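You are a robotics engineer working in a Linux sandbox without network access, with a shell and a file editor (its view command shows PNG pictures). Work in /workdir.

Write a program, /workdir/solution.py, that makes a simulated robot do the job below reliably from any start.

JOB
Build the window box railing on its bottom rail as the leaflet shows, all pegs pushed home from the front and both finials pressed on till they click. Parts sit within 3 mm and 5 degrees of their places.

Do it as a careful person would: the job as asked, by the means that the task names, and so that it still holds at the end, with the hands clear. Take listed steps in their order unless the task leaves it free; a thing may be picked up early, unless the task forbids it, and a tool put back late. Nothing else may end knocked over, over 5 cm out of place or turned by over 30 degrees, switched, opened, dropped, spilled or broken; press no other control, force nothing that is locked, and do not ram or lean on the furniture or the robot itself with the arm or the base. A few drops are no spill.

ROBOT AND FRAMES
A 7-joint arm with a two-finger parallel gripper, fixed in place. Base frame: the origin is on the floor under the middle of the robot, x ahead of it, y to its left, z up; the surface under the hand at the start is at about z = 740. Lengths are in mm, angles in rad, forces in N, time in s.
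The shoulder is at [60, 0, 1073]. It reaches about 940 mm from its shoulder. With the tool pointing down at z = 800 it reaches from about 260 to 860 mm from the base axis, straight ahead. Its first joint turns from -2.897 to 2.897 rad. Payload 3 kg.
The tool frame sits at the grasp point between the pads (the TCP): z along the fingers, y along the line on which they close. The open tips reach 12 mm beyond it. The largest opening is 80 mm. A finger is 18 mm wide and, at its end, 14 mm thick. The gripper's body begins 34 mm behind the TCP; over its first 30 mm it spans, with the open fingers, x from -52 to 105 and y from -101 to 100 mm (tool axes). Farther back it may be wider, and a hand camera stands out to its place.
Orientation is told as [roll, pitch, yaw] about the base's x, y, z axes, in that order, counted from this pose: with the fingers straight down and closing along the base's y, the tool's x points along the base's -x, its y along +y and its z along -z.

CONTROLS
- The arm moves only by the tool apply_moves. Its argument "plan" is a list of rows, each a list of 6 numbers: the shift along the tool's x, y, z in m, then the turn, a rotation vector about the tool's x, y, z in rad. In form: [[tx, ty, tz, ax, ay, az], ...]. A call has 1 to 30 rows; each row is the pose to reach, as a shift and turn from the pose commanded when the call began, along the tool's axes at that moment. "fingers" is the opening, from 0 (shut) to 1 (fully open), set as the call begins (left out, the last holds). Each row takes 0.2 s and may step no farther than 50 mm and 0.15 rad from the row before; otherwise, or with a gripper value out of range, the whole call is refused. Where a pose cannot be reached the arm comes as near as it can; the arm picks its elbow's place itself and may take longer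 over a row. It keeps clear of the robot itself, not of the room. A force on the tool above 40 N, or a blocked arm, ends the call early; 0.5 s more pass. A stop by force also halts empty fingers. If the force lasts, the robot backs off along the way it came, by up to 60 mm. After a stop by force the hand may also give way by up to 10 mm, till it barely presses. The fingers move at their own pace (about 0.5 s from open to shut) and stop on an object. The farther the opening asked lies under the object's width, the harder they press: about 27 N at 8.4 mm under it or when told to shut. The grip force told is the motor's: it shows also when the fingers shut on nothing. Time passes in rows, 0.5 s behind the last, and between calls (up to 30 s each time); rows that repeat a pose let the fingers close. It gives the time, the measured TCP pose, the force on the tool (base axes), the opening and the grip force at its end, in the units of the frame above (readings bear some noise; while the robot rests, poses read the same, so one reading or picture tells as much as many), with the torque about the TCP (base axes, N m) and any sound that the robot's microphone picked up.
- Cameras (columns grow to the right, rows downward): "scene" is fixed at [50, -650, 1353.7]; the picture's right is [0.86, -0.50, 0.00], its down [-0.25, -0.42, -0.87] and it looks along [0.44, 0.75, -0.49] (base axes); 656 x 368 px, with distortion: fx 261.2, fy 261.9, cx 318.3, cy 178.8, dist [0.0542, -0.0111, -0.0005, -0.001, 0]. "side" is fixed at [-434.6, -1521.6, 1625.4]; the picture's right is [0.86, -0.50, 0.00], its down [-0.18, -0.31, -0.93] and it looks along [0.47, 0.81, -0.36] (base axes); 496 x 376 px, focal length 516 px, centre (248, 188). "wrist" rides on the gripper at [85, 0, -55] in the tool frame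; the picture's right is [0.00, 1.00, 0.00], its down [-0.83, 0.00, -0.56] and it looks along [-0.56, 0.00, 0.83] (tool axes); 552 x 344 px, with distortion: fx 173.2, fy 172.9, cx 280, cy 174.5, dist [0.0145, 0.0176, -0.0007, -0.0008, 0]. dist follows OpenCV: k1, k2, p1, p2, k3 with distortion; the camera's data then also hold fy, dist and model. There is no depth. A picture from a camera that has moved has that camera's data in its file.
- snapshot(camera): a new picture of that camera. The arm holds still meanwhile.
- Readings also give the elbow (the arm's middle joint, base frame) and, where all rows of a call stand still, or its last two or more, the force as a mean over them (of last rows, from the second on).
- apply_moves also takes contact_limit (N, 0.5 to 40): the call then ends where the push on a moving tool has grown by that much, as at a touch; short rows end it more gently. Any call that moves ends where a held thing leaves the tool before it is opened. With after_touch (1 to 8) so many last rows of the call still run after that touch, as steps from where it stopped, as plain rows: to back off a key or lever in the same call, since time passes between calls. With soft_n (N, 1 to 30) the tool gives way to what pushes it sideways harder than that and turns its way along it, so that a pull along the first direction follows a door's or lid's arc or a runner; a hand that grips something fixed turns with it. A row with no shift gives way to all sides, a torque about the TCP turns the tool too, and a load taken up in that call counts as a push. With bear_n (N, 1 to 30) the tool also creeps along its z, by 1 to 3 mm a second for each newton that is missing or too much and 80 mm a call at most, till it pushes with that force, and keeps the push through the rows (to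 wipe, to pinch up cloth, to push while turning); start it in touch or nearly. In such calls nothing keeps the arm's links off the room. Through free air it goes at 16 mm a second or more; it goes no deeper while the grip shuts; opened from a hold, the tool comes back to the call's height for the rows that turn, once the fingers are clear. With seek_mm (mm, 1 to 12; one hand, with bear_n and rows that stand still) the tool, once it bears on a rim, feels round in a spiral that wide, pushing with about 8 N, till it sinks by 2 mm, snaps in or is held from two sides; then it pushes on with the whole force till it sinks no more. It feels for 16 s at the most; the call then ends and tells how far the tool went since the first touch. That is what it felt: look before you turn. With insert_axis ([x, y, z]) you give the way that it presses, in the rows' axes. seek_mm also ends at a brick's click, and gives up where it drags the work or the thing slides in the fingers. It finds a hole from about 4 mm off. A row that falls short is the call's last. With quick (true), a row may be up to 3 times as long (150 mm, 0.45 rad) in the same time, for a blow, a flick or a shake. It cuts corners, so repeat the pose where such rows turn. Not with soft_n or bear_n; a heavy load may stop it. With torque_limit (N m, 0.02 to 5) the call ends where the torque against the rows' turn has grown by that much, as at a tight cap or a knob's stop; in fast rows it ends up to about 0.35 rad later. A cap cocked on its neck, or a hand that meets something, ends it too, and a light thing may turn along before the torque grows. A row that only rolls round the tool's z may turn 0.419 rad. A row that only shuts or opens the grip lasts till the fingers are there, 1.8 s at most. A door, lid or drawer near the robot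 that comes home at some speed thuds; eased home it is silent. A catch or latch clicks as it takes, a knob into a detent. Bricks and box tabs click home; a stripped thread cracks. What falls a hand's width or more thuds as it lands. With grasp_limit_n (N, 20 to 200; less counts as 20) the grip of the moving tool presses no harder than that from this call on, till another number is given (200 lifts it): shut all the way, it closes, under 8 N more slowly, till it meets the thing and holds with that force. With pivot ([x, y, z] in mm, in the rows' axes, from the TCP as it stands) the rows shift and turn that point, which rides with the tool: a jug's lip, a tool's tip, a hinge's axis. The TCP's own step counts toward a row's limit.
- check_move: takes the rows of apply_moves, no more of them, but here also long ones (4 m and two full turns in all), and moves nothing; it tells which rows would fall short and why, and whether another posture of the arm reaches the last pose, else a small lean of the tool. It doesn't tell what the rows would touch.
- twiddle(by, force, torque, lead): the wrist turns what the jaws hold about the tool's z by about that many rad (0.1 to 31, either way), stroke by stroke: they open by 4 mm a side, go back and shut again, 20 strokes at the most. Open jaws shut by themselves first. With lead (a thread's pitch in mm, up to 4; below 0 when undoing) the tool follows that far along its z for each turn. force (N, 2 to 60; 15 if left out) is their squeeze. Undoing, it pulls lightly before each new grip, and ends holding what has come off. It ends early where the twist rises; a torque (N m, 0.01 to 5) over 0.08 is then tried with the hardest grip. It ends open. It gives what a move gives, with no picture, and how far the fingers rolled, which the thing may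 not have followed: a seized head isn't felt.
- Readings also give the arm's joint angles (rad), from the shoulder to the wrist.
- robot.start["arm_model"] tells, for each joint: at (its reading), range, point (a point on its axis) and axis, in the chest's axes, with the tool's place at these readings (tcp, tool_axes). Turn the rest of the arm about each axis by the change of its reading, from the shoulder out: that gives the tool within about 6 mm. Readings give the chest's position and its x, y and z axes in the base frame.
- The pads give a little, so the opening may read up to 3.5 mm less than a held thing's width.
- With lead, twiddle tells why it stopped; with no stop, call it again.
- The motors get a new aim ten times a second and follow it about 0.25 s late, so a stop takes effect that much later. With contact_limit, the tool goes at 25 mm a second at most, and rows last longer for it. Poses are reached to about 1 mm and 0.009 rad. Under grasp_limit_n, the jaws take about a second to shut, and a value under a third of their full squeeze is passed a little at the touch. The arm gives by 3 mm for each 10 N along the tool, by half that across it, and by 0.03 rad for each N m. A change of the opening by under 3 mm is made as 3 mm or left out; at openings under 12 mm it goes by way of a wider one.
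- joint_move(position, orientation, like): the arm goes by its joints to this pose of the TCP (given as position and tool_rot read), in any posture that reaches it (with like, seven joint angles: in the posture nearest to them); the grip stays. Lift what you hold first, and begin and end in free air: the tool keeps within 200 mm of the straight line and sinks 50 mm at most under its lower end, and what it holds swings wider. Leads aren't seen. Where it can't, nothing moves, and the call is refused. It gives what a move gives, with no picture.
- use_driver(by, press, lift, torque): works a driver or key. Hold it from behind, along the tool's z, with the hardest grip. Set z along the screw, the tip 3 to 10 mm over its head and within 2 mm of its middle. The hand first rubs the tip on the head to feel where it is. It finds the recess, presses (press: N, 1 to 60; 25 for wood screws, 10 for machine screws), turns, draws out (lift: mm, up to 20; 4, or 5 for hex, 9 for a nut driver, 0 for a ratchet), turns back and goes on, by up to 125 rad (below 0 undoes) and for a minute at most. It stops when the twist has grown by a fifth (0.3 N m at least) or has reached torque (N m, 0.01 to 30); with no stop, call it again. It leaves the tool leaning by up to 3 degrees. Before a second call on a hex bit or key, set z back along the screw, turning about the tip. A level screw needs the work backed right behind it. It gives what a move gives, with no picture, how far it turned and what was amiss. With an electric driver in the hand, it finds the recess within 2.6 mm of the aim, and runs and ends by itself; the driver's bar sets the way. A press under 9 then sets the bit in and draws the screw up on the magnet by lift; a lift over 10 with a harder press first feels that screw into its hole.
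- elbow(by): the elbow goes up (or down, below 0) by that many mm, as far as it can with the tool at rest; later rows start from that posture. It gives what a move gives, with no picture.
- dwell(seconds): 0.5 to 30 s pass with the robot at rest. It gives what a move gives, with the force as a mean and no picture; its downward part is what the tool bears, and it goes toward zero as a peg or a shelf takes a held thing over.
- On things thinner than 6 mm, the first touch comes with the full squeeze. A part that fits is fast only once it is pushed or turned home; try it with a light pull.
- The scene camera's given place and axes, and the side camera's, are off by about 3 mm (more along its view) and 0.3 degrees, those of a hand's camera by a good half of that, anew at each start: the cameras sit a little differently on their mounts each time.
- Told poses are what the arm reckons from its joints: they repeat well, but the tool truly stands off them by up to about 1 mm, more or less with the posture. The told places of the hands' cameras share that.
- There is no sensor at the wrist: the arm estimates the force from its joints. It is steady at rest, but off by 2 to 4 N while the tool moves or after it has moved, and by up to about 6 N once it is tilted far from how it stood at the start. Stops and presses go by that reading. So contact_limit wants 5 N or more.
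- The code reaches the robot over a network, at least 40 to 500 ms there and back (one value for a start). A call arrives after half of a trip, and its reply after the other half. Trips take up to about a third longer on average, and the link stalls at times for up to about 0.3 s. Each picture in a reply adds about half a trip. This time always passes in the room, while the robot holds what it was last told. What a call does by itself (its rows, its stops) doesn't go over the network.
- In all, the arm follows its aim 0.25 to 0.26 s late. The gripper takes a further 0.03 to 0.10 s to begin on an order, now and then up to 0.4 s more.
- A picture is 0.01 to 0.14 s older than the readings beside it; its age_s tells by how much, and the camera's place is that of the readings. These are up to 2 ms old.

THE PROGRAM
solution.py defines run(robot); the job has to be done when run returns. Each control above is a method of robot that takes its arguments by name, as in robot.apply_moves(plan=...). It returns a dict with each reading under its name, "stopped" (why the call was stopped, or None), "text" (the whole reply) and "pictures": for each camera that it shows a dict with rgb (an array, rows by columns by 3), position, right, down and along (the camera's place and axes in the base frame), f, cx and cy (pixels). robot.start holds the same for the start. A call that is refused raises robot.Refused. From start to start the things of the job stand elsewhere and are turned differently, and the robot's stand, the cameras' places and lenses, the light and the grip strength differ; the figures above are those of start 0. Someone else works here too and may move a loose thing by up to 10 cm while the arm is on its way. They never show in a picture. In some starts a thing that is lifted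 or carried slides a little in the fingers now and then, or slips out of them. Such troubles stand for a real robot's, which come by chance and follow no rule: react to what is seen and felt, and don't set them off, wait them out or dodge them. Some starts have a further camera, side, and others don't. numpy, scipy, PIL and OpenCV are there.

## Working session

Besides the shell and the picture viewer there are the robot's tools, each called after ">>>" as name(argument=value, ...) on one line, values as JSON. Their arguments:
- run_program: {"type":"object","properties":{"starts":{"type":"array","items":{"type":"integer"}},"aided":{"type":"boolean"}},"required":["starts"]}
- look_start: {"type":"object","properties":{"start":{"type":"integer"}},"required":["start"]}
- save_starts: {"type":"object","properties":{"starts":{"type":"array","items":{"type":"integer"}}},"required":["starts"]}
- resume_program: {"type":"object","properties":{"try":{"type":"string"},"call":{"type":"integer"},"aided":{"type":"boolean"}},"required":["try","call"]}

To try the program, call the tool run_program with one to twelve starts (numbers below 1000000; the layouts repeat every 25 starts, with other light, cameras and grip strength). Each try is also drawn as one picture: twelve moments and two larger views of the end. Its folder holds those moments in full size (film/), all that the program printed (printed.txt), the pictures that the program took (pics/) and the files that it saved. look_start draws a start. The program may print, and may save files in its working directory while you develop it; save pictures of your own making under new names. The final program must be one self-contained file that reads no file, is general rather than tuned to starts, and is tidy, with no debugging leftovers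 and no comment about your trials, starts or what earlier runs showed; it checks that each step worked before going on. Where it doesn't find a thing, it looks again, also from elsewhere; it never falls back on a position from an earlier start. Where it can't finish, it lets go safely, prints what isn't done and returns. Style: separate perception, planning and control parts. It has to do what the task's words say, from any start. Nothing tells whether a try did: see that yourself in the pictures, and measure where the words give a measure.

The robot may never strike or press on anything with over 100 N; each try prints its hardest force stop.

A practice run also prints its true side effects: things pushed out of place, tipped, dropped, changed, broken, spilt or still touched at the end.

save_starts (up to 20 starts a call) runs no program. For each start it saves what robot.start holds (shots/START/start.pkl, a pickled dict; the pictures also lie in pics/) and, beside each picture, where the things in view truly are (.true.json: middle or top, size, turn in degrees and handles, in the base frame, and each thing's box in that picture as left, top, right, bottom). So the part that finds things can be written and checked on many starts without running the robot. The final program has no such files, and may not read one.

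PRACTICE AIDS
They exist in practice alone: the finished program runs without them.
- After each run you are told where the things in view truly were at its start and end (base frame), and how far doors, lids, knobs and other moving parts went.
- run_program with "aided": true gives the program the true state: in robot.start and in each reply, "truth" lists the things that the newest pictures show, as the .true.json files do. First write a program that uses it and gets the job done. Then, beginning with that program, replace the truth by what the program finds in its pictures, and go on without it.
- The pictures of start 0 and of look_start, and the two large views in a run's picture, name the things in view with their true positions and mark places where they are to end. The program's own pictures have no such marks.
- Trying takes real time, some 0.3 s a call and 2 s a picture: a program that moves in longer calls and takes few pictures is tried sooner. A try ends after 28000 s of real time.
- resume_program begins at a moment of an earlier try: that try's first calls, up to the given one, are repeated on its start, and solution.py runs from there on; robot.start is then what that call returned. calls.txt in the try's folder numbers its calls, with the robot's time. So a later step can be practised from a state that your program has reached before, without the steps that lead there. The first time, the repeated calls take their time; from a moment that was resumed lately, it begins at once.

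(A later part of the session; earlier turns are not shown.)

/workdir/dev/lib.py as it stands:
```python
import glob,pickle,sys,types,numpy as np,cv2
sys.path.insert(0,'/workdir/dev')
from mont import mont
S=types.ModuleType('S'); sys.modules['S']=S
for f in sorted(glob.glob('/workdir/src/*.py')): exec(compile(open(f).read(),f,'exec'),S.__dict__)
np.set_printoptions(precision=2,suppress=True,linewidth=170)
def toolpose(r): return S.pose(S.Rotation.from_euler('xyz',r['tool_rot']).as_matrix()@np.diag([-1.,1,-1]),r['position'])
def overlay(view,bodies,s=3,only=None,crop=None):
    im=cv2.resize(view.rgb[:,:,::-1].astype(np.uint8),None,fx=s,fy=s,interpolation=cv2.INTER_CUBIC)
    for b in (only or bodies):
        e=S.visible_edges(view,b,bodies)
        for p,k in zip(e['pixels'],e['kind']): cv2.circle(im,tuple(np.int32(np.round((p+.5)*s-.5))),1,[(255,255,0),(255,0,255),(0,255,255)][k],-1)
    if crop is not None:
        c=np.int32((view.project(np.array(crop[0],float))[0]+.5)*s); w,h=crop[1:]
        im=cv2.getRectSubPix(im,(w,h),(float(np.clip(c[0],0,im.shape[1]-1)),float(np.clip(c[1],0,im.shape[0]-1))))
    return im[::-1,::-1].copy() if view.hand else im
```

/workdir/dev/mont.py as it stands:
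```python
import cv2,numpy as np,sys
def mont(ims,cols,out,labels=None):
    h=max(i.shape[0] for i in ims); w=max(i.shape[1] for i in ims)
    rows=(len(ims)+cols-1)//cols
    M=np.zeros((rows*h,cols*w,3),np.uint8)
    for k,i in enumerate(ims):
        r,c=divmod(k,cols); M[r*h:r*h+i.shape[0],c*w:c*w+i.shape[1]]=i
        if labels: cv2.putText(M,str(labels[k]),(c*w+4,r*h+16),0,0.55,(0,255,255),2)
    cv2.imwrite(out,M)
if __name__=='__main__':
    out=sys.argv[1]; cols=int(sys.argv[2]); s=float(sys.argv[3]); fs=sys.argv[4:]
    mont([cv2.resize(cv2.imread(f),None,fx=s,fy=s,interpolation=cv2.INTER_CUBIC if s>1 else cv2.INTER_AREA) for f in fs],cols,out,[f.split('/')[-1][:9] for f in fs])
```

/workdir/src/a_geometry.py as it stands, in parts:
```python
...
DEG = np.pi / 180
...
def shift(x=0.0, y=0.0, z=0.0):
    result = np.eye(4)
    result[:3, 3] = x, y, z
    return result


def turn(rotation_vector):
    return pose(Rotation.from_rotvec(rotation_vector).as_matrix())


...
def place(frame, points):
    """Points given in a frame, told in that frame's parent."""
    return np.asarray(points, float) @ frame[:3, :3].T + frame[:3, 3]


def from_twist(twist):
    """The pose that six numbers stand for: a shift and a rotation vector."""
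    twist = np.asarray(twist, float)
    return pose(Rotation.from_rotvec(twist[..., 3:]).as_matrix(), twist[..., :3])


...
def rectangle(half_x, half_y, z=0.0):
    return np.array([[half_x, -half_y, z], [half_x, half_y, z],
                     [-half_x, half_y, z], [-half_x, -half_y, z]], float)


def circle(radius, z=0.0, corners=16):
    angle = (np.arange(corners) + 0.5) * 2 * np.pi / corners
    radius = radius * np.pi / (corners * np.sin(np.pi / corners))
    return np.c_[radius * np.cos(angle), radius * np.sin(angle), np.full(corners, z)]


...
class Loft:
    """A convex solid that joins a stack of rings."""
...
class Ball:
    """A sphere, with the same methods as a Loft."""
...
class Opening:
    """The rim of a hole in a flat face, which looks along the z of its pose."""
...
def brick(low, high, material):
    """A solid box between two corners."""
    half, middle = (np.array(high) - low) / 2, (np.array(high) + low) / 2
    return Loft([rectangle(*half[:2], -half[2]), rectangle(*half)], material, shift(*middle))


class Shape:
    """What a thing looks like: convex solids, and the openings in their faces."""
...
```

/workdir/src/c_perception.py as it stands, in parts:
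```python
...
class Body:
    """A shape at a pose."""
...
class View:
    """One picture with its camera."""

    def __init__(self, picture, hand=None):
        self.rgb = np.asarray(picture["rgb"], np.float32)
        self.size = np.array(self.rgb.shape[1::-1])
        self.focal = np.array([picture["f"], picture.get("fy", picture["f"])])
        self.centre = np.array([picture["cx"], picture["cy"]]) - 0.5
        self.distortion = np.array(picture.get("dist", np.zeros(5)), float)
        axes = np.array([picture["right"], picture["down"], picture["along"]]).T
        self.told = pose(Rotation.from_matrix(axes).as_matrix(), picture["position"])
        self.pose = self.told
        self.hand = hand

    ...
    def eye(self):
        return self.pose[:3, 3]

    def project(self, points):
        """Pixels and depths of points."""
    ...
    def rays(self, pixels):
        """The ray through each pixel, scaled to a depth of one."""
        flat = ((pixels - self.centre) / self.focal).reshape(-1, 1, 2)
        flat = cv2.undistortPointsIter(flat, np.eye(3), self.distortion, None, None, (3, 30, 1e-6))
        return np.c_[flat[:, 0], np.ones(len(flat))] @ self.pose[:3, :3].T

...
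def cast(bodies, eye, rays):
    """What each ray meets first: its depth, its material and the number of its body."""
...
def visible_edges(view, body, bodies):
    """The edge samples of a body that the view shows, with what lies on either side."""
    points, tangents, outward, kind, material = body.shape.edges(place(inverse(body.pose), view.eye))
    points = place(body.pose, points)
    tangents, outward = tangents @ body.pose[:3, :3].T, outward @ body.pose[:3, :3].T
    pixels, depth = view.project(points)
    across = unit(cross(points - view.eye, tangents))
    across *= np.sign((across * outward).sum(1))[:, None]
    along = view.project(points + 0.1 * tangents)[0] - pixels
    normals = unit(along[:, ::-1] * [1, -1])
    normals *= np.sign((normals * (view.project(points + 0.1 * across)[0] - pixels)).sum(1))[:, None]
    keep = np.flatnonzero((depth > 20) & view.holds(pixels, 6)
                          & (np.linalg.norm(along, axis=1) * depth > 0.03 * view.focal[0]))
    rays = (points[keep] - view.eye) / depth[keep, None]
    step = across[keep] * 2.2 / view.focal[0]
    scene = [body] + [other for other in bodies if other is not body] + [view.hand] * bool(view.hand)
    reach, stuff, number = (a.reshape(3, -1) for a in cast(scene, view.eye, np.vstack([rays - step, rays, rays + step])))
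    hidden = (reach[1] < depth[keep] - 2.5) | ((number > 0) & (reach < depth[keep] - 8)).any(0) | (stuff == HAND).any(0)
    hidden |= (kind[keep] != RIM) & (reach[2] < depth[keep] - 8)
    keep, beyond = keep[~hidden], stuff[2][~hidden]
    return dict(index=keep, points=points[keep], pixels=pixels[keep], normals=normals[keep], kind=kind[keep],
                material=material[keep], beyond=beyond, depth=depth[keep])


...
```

>>> run_program(starts=[6], aided=true)

```text
start 6: the program ran to its end; ended at 142 s after 75 calls; force stops 0; side effects: rl board0 is still touched; picture: runs/006_start6/film.png
truly, at the start (base frame, mm): heart board middle [415.0, 485.0, 824.0], turned -90.0 degrees; fir board middle [415.0, 555.0, 824.0], turned -90.0 degrees; heart board middle [475.0, 555.0, 824.0], turned -90.0 degrees; fir board middle [475.0, 485.0, 824.0], turned -90.0 degrees; heart board middle [595.0, 485.0, 824.0], turned -90.0 degrees; fir board middle [535.0, 485.0, 824.0], turned -90.0 degrees; heart board middle [535.0, 555.0, 824.0], turned -90.0 degrees; railing post middle [491.0, 141.0, 757.0], turned 172.0 degrees; peg middle [502.0, -96.0, 760.0], turned -90.0 degrees; peg middle [502.0, -132.0, 760.0], turned -90.0 degrees; railing post middle [332.0, -175.0, 757.0], turned -138.0 degrees; peg middle [502.0, -168.0, 760.0], turned -90.0 degrees; peg middle [502.0, -204.0, 760.0], turned -90.0 degrees; top rail middle [410.0, 185.0, 767.0], turned -90.0 degrees; finial middle [337.0, -60.0, 764.0], turned -55.0 degrees; finial middle [420.0, -92.0, 764.0], turned -95.0 degrees
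truly, at the end (base frame, mm): heart board middle [330.0, 385.0, 926.0], turned -90.0 degrees; fir board middle [415.0, 555.0, 824.0], turned -90.0 degrees; heart board middle [475.0, 555.0, 824.0], turned -90.0 degrees; fir board middle [475.0, 485.0, 824.0], turned -90.0 degrees; heart board middle [595.0, 485.0, 824.0], turned -90.0 degrees; fir board middle [535.0, 485.0, 824.0], turned -90.0 degrees; heart board middle [535.0, 555.0, 824.0], turned -90.0 degrees; railing post middle [491.0, 141.0, 757.0], turned 172.0 degrees; peg middle [502.0, -96.0, 760.0], turned -90.0 degrees; peg middle [503.0, -132.0, 760.0], turned -91.0 degrees; railing post middle [332.0, -175.0, 757.0], turned -138.0 degrees; peg middle [553.0, -16.0, 785.0], turned -89.0 degrees; peg middle [503.0, -204.0, 760.0], turned -89.0 degrees; top rail middle [410.0, 185.0, 767.0], turned -90.0 degrees; finial middle [337.0, -60.0, 764.0], turned -55.0 degrees; finial middle [419.0, -92.0, 764.0], turned -95.0 degrees
```

```bash
cd /workdir; d=$(ls -d runs/*_start6 | tail -1); echo $d; sed 's/  */ /g' $d/log.txt | grep -E '^(touch|grip|in |pre| truth|REF|go.*stopped)' | sed -E 's/ \[[-0-9. ]{25,}\]//' | cut -c1-235
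python3 - <<'E'
import sys; sys.path.insert(0,'dev')
from lib import *; from S import *
log=pickle.load(open(sorted(glob.glob('runs/*_start6'))[-1]+'/log.pkl','rb'))
def crop(i,off,s,w=480,h=360):
    r=log[i]; v=View(list(r['pictures'].values())[0]); T=toolpose(r['last']); c=v.project(place(T,off))[0]
    return cv2.warpAffine(v.rgb[:,:,::-1].astype(np.uint8),np.array([[-s,0,w/2+s*c[0]],[0,-s,h/2+s*c[1]]]),(w,h),flags=cv2.INTER_CUBIC)
mont([crop(0,(5,0,35),3),crop(1,(-20,0,70),4),crop(2,(0,0,10),3),crop(5,(-10,0,10),3.5),crop(7,(-30,0,25),4),crop(8,(0,0,70),3)],3,'v/a.png')
E
```

```text
runs/006_start6
touch back40 11.0 [751.9, -60.1, 790.9] err [ 31.36 -0.1 -37.52] [-4. 7. -9.] F [1.3, -0.5, 1.2] w 0.0 20.8 stopped in row 5: the force on the tool changed by as much a 
touch back55 22.0 [752.2, -60.4, 757.0] err [12.06 0.2 -8.93] [-4. 0. 0.] F [-0.7, 2.0, 0.8] w 0.0 19.7 stopped in row 22: the force on the tool changed by as much 
touch back65 31.6 [751.8, -60.0, 768.0] err [ 23.56 -0.2 -10.99] [ 2. -1. -1.] F [-0.2, 1.2, 0.7] w 0.0 20.0 stopped in row 16: the force on the tool changed by as much 
touch back75 40.3 [752.4, -60.4, 778.1] err [34.77 0.4 -9.73] [ 2. -3. 2.] F [0.3, 0.3, 1.2] w 0.0 20.1 stopped in row 11: the force on the tool changed by as much 
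touch back85 47.8 [752.0, -59.8, 787.9] err [45.74 0. -3.8 ] [ 2. -2. 0.] F [0.2, 2.5, -0.2] w 0.0 20.6 stopped in row 6: the force on the tool changed by as much a 
grip 78.2 [420.2, -91.9, 771.3] err [-0.2 0.1 -0.3] [ 2. -5. -1.] F [1.9, -0.7, 0.7] w 32.4 25.4 
 truth [([337.0, -60.0, 764.0], -55.0, 0, [740.0, 788.0]), ([420.0, -92.0, 842.0], -95.0, 0, [818.0, 867.0])]
grip 94.8 [480.6, -167.9, 760.2] err [-0.63 0.1 -0.04] [-2. -1. -0.] F [0.1, -1.0, 2.9] w 14.8 26.1 
 truth [([502.0, -96.0, 760.0], -90.0, 0, [752.0, 768.0]), ([503.0, -132.0, 760.0], -91.0, 10, [751.0, 769.0]), ([502.0, -168.0, 860.0], -90.0, 1, [852.0, 868.0]), ([503.0, -204.0, 760.0], -89.0, 9, [751.0, 769.0])]
pre 103.4 [484.2, -15.1, 784.3] err [-0.01 -0.1 0.73] [-2. -1. -0.] F [1.3, 0.1, 1.4] w 14.8 26.0 
 truth [([502.0, -96.0, 760.0], -90.0, 0, [752.0, 768.0]), ([503.0, -132.0, 760.0], -91.0, 10, [751.0, 769.0]), ([506.0, -15.0, 784.0], -90.0, 2, [775.0, 792.0]), ([503.0, -204.0, 760.0], -89.0, 9, [751.0, 769.0])]
in 106.4 [495.2, -14.8, 784.9] err [-0.17 0.2 0.15] [-2. -3. -0.] F [1.2, 1.0, 1.5] w 14.8 25.8 
in 108.5 [505.0, -14.7, 784.9] err [0.03 0.3 0.1 ] [-2. -1. -0.] F [1.4, -0.2, 1.1] w 14.8 26.3 
in 110.8 [514.7, -14.5, 785.1] err [ 0.26 0.5 -0.17] [-2. -1. -0.] F [0.2, 0.2, 1.1] w 14.8 26.0 
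in 113.1 [525.3, -15.0, 785.0] err [-0.29 0. 0.08] [-2. -1. -0.] F [0.0, -0.3, 1.7] w 14.8 26.1 
in 114.8 [530.2, -15.0, 785.3] err [-0.27 0. -0.24] [-2. -1. -0.] F [-0.6, 0.1, 1.5] w 14.8 25.9 
in 116.3 [531.0, -14.9, 784.9] err [ 0.99 0.1 -0.16] [-4. -0. -0.] F [-2.7, 1.6, 2.0] w 14.8 26.3 
in 117.8 [531.0, -14.9, 784.9] err [ 2.92 0.1 -0.68] [-4. 4. 0.] F [-7.8, 0.8, 4.0] w 14.8 26.2 
in 119.1 [531.1, -14.9, 785.0] err [ 4.73 0.1 -1.27] [-4. 7. 0.] F [-13.8, 2.0, 5.7] w 14.8 25.9 
 truth [([502.0, -96.0, 760.0], -90.0, 0, [752.0, 768.0]), ([503.0, -132.0, 760.0], -91.0, 10, [751.0, 769.0]), ([553.0, -15.0, 785.0], -90.0, 2, [776.0, 793.0]), ([503.0, -204.0, 760.0], -89.0, 9, [751.0, 769.0])]
 truth [([502.0, -96.0, 760.0], -90.0, 0, [752.0, 768.0]), ([503.0, -132.0, 760.0], -91.0, 10, [751.0, 769.0]), ([553.0, -16.0, 785.0], -89.0, 15, [774.0, 795.0]), ([503.0, -204.0, 760.0], -89.0, 9, [751.0, 769.0])]
grip 136.4 [414.9, 485.0, 898.2] err [ 0.1 0. -0.2] [ 2. 2. -2.] F [0.7, 0.4, 0.8] w 45.2 26.4 
 truth [([330.0, 385.0, 926.0], -90.0, 0, [848.0, 1004.0]), ([475.0, 555.0, 824.0], -90.0, 0, [746.0, 902.0]), ([595.0, 485.0, 824.0], -90.0, 0, [746.0, 902.0]), ([535.0, 555.0, 824.0], -90.0, 0, [746.0, 902.0])]
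```

View /workdir/v/a.png

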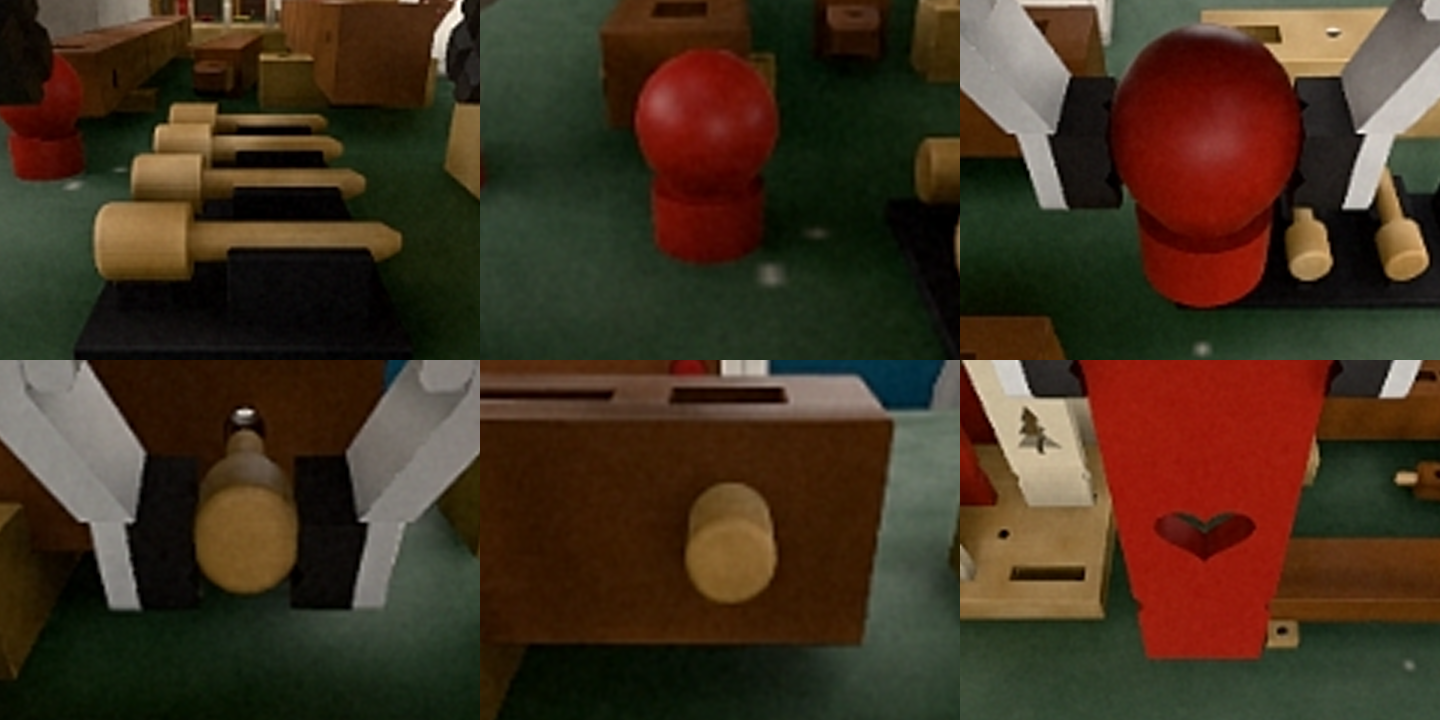

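```bash
cd /workdir
grep -A3 '^jm 106' runs/005_start6/log.txt | sed 's/  */ /g' | cut -c1-200
cat > src/b_models.py <<'E'
# ======================================================================================
# MODELS
# The bench frame has its origin on the bench top under the middle of the bottom rail,
# x to the back, y to the left and z up. A part's frame has these axes once it is built in.
# ======================================================================================

OTHER, GREEN, BROWN, TAN, RED, CREAM, BLACK, PAPER, HAND = range(9)

RAIL_HALF_WIDTH, RAIL_HALF_LENGTH, RAIL_BOTTOM, RAIL_TOP = 22.0, 230.0, 18.0, 62.0
POST_YS = (-200.0, 200.0)
SLOT_YS = tuple(51.0 * k for k in range(-3, 4))
POST_SHOULDERS, POST_HOLES = (-67.5, 55.5), (-84.5, 70.5)
POST_HEIGHT = RAIL_TOP - POST_SHOULDERS[0]
TOP_RAIL_HEIGHT = POST_HEIGHT + POST_HOLES[1]
BOARD_HEIGHT = RAIL_TOP - 22.0 + 78.0
PEG_SHOULDER = -12.5
BLOCK_TOP, BLOCK_HOLES = 40.0, ((45.0, -302.0), (45.0, -378.0))
RACK_TOP, RACK_SLOTS = 26.0, tuple(itertools.product((-150.0, -90.0, -30.0, 30.0), (300.0, 370.0)))
CRADLE_YS = tuple(-281.0 - 36.0 * k for k in range(4))
BENCH_LOW, BENCH_HIGH = np.array([-290.0, -435.0]), np.array([303.0, 560.0])

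FACE_FRONT, FACE_BACK = turn(-90 * DEG * Y), turn(90 * DEG * Y)
HALF_TURN = turn(np.pi * Z)
TOOL_DOWN = turn(np.pi * Y)
WIDEST, FINGER_TIP = 80.0, 12.2


def both_faces(ring, material, at, half_thickness):
    """The two openings of a hole that runs through a part from front to back."""
    return [Opening(ring, material, at @ side @ FACE_FRONT @ shift(z=half_thickness))
            for side in (np.eye(4), HALF_TURN)]


def bottom_rail_shape():
    solids = [brick((-RAIL_HALF_WIDTH, -RAIL_HALF_LENGTH, RAIL_BOTTOM),
                    (RAIL_HALF_WIDTH, RAIL_HALF_LENGTH, RAIL_TOP), BROWN)]
    solids += [brick((-55, y - 16, 0), (55, y + 16, 30), TAN) for y in (-130, 130)]
    openings = [Opening(rectangle(5.35, 23.5), BROWN, shift(0, y, RAIL_TOP)) for y in SLOT_YS]
    for y in POST_YS:
        openings.append(Opening(rectangle(8.45, 11.5), BROWN, shift(0, y, RAIL_TOP)))
        openings += both_faces(circle(4.4), BROWN, shift(0, y, POST_HEIGHT + POST_HOLES[0]), RAIL_HALF_WIDTH)
    return Shape(solids, openings)


def post_shape():
    low, high = POST_SHOULDERS
    return Shape(
        [brick((-17, -17, low), (17, 17, high), BROWN),
         Loft([rectangle(5, 8, -100.5), rectangle(8, 11, -96.5), rectangle(8, 11, low)], BROWN),
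         Loft([rectangle(8, 11, high), rectangle(8, 11, 82), rectangle(5.3, 8.3, 86)], BROWN),
         Loft([circle(4.9, 86), circle(4.9, 97.5), circle(3.2, 100.3)], TAN)],
        [opening for z in POST_HOLES for opening in both_faces(circle(4.5), BROWN, shift(z=z), 8)])


def peg_shape():
    return Shape([Loft([circle(7.9, -30), circle(7.9, PEG_SHOULDER)], TAN, FACE_BACK),
                  Loft([circle(3.8, PEG_SHOULDER), circle(3.8, 26.5), circle(1.3, 30.5)], TAN, FACE_BACK)])


def board_shape(material, half_cutout):
    """A board with chamfered ends; half_cutout is one side of its motif, from foot to top."""
    motif = [(z, y, 0) for y, z in half_cutout]
    motif += [(z, -y, 0) for y, z in half_cutout[-2:0:-1]]
    return Shape([Loft([rectangle(2.5, 20.5, -78), rectangle(5, 23, -74),
                        rectangle(5, 23, 74), rectangle(2.5, 20.5, 78)], material)],
                 both_faces(np.array(motif[::-1], float), material, np.eye(4), 5))


def top_rail_shape():
    openings = []
    for y in POST_YS:
        openings.append(Opening(rectangle(8.5, 11.5), BROWN, shift(0, y, 15)))
        openings += both_faces(circle(4.4), BROWN, shift(y=y), RAIL_HALF_WIDTH)
    openings.append(Opening(rectangle(10, 181), BROWN, shift(z=-15) @ TOOL_DOWN))
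    return Shape([brick((-RAIL_HALF_WIDTH, -RAIL_HALF_LENGTH, -15),
                        (RAIL_HALF_WIDTH, RAIL_HALF_LENGTH, 15), BROWN)], openings)


def finial_shape():
    return Shape([Ball(17, (0, 0, 7), RED), Loft([circle(14, -24), circle(14, -7)], RED)])


HEART = ((0, 2), (11, 17), (11, 22), (6, 26), (0, 21))
FIR = ((0, -12), (11, -6), (0, 28))

LANDMARKS = [
    bottom_rail_shape(),
    Shape([brick((19, -405, 0), (71, -275, BLOCK_TOP), TAN)],
          [Opening(rectangle(9, 12), TAN, shift(*hole, BLOCK_TOP)) for hole in BLOCK_HOLES]),
    Shape([brick((-190, y - 10, 0), (-120, y + 10, 12), TAN) for y in (-150, 150)]),
    Shape([brick((-170, 265, 0), (50, 405, RACK_TOP), TAN)]),
]
PEG_TRAY = Shape([brick((-97, -405, 0), (-30, -265, 3), BLACK)]
                 + [brick((-69, y - 7, 3), (-39, y + 7, 18), BLACK) for y in CRADLE_YS])
LEAFLET = Shape([Loft([rectangle(2, 212), rectangle(2, 212, 317)], PAPER, shift(72) @ turn(33 * DEG * Y)),
                 brick((76, -208, 0), (268, 208, 2), PAPER)])
BENCH_TOP = Shape([brick((*BENCH_LOW, -20), (BENCH_HIGH[0], 1500, 0), GREEN)])
NEIGHBOUR = Shape([brick((-30, 488, 0), (BENCH_HIGH[0], 1500, 160), OTHER),
                   brick((60, 520, 160), (BENCH_HIGH[0], 1500, 340), OTHER)])
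FIXTURES = LANDMARKS + [PEG_TRAY, LEAFLET, BENCH_TOP, NEIGHBOUR]

HAND_BODY = Shape([brick((-23, -104, -130), (23, 104, -36), HAND)])
FINGER = Shape([Loft([rectangle(9.4, 8.6, -9) + 7.8 * Y, rectangle(9, 7.4, 12) + 6.8 * Y], HAND),
                Loft([rectangle(10.8, 8, -26) + 18.5 * Y, rectangle(9.4, 5, -8) + 12 * Y], HAND),
                Loft([rectangle(10.8, 13, -45) + 13.5 * Y, rectangle(10.8, 8, -24) + 18.5 * Y], HAND)])

SHAPES = dict(post=post_shape(), peg=peg_shape(), heart=board_shape(RED, HEART), fir=board_shape(CREAM, FIR),
              rail=top_rail_shape(), finial=finial_shape())


E
python3 - <<'E'
import re
p='src/c_perception.py'; s=open(p).read()
s=s.replace("scene = [body] + [other for other in bodies if other is not body] + [view.hand] * bool(view.hand)","scene = [body] + [other for other in bodies if other is not body] + view.hand")
s=s.replace("def __init__(self, picture, hand=None):","def __init__(self, picture, hand=()):").replace("self.hand = hand","self.hand = list(hand)")
open(p,'w').write(s)
E
cat > dev/fitboard.py <<'E'
from lib import *
from S import *
def hand(r): 
    T=toolpose(r); w=r['gripper_width']; return [Body(HAND_BODY,T),Body(FINGER,T@shift(y=w/2)),Body(FINGER,T@HALF_TURN@shift(y=w/2))]
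mount=from_twist([.29,.37,-.89,-.33e-3,4.52e-3,-.61e-3])
def V(run,i):
    r=pickle.load(open(f'/workdir/runs/{run}_start6/log.pkl','rb'))[i]; v=View(r['pictures']['wrist'],hand(r['last'])); v.pose=v.told@mount; return v,toolpose(r['last'])
J=shift(565,185,740); F=[Body(s,J) for s in FIXTURES]
ims=[]
v,T=V('005',13); ims.append(overlay(v,F+[Body(SHAPES['heart'],shift(565,236,886))],3,crop=(place(T,(0,0,15)),600,640)))
v,T=V('006',8); ims.append(overlay(v,F+[Body(SHAPES['heart'],shift(330,385,926))],3,crop=(place(T,(0,0,20)),600,640)))
v,T=V('006',0); ims.append(overlay(v,F+[Body(SHAPES['peg'],shift(502.3,-96-36*k,760)) for k in range(4)]+[Body(SHAPES['finial'],shift(420,-92,764))],2.5,crop=(place(T,(0,10,10)),700,640)))
mont(ims,3,'/workdir/v/a.png')
ims=[]
for run,i in (('003',0),('005',4),('003',18)):
    v,T=V(run,i); g=np.stack(np.meshgrid(np.arange(552.),np.arange(344.)),-1).reshape(-1,2)
    m=cast(F+v.hand,v.eye,v.rays(g))[1].reshape(344,552).astype(np.uint8); im=v.rgb[:,:,::-1].astype(np.uint8).copy(); im[cv2.Canny(m*25,10,20)>0]=(255,255,0); ims.append(im[::-1,::-1])
mont(ims,3,'/workdir/v/b.png')
E
python3 dev/fitboard.py
```

```text
jm 106.5 [565.4, -14.8, 1000.1] err [-0.31 0.2 0.27] [5. 2. 1.] F [-0.8, -2.0, 1.8] w 0.0 20.4 [ 1.3 -1.21 -1.5 2.64 -2.31 0.77 1.33] 
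 fk err [ 0.3 -0.11 0.34 0. 0. 0. ]
go 108.9 [564.9, -15.0, 929.6] err [0.39 0. 0.15] [5. 2. 1.] F [-0.6, -0.3, 2.3] w 0.0 20.3 [ 1.38 -1.26 -1.7 2.62 -2.55 0.79 1.43] 
go 111.4 [565.0, -14.6, 1000.0] err [0. 0.4 0. ] [5. 3. 1.] F [-0.9, -0.7, 2.0] w 0.0 19.6 [ 1.3 -1.21 -1.5 2.64 -2.31 0.77 1.33] 
```

View /workdir/v/a.png

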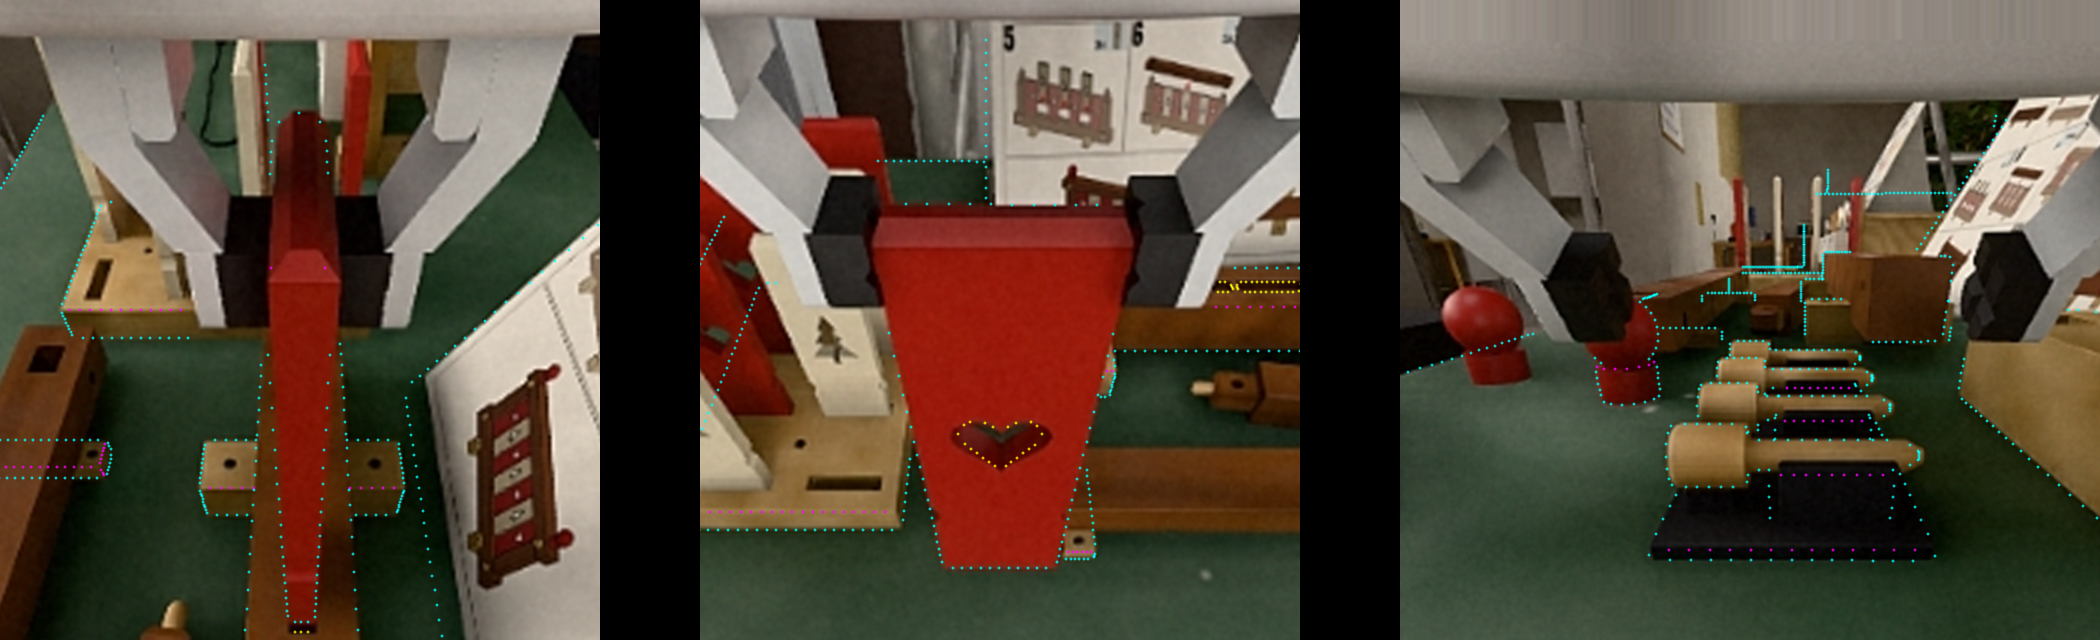

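View /workdir/v/b.png

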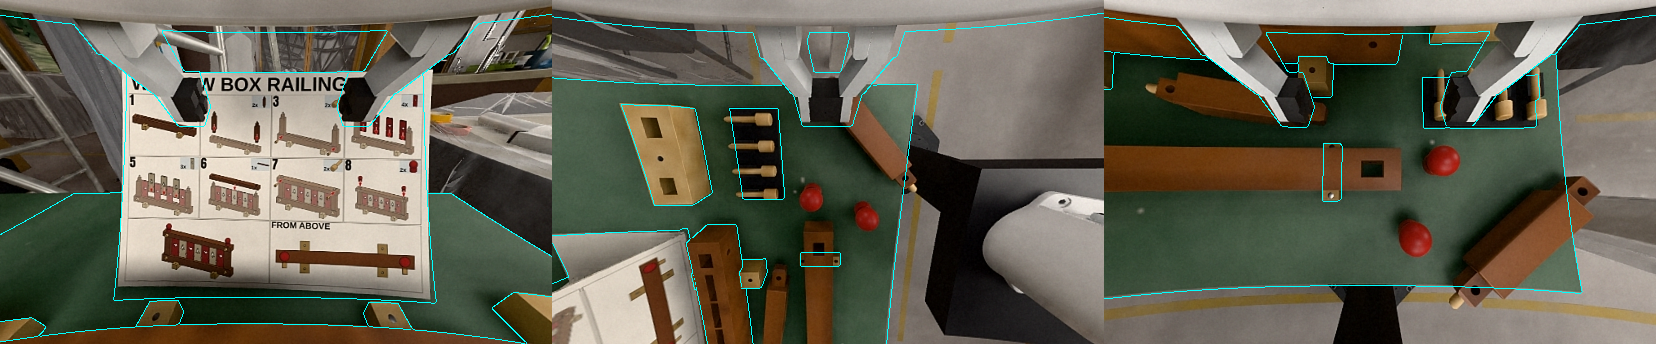

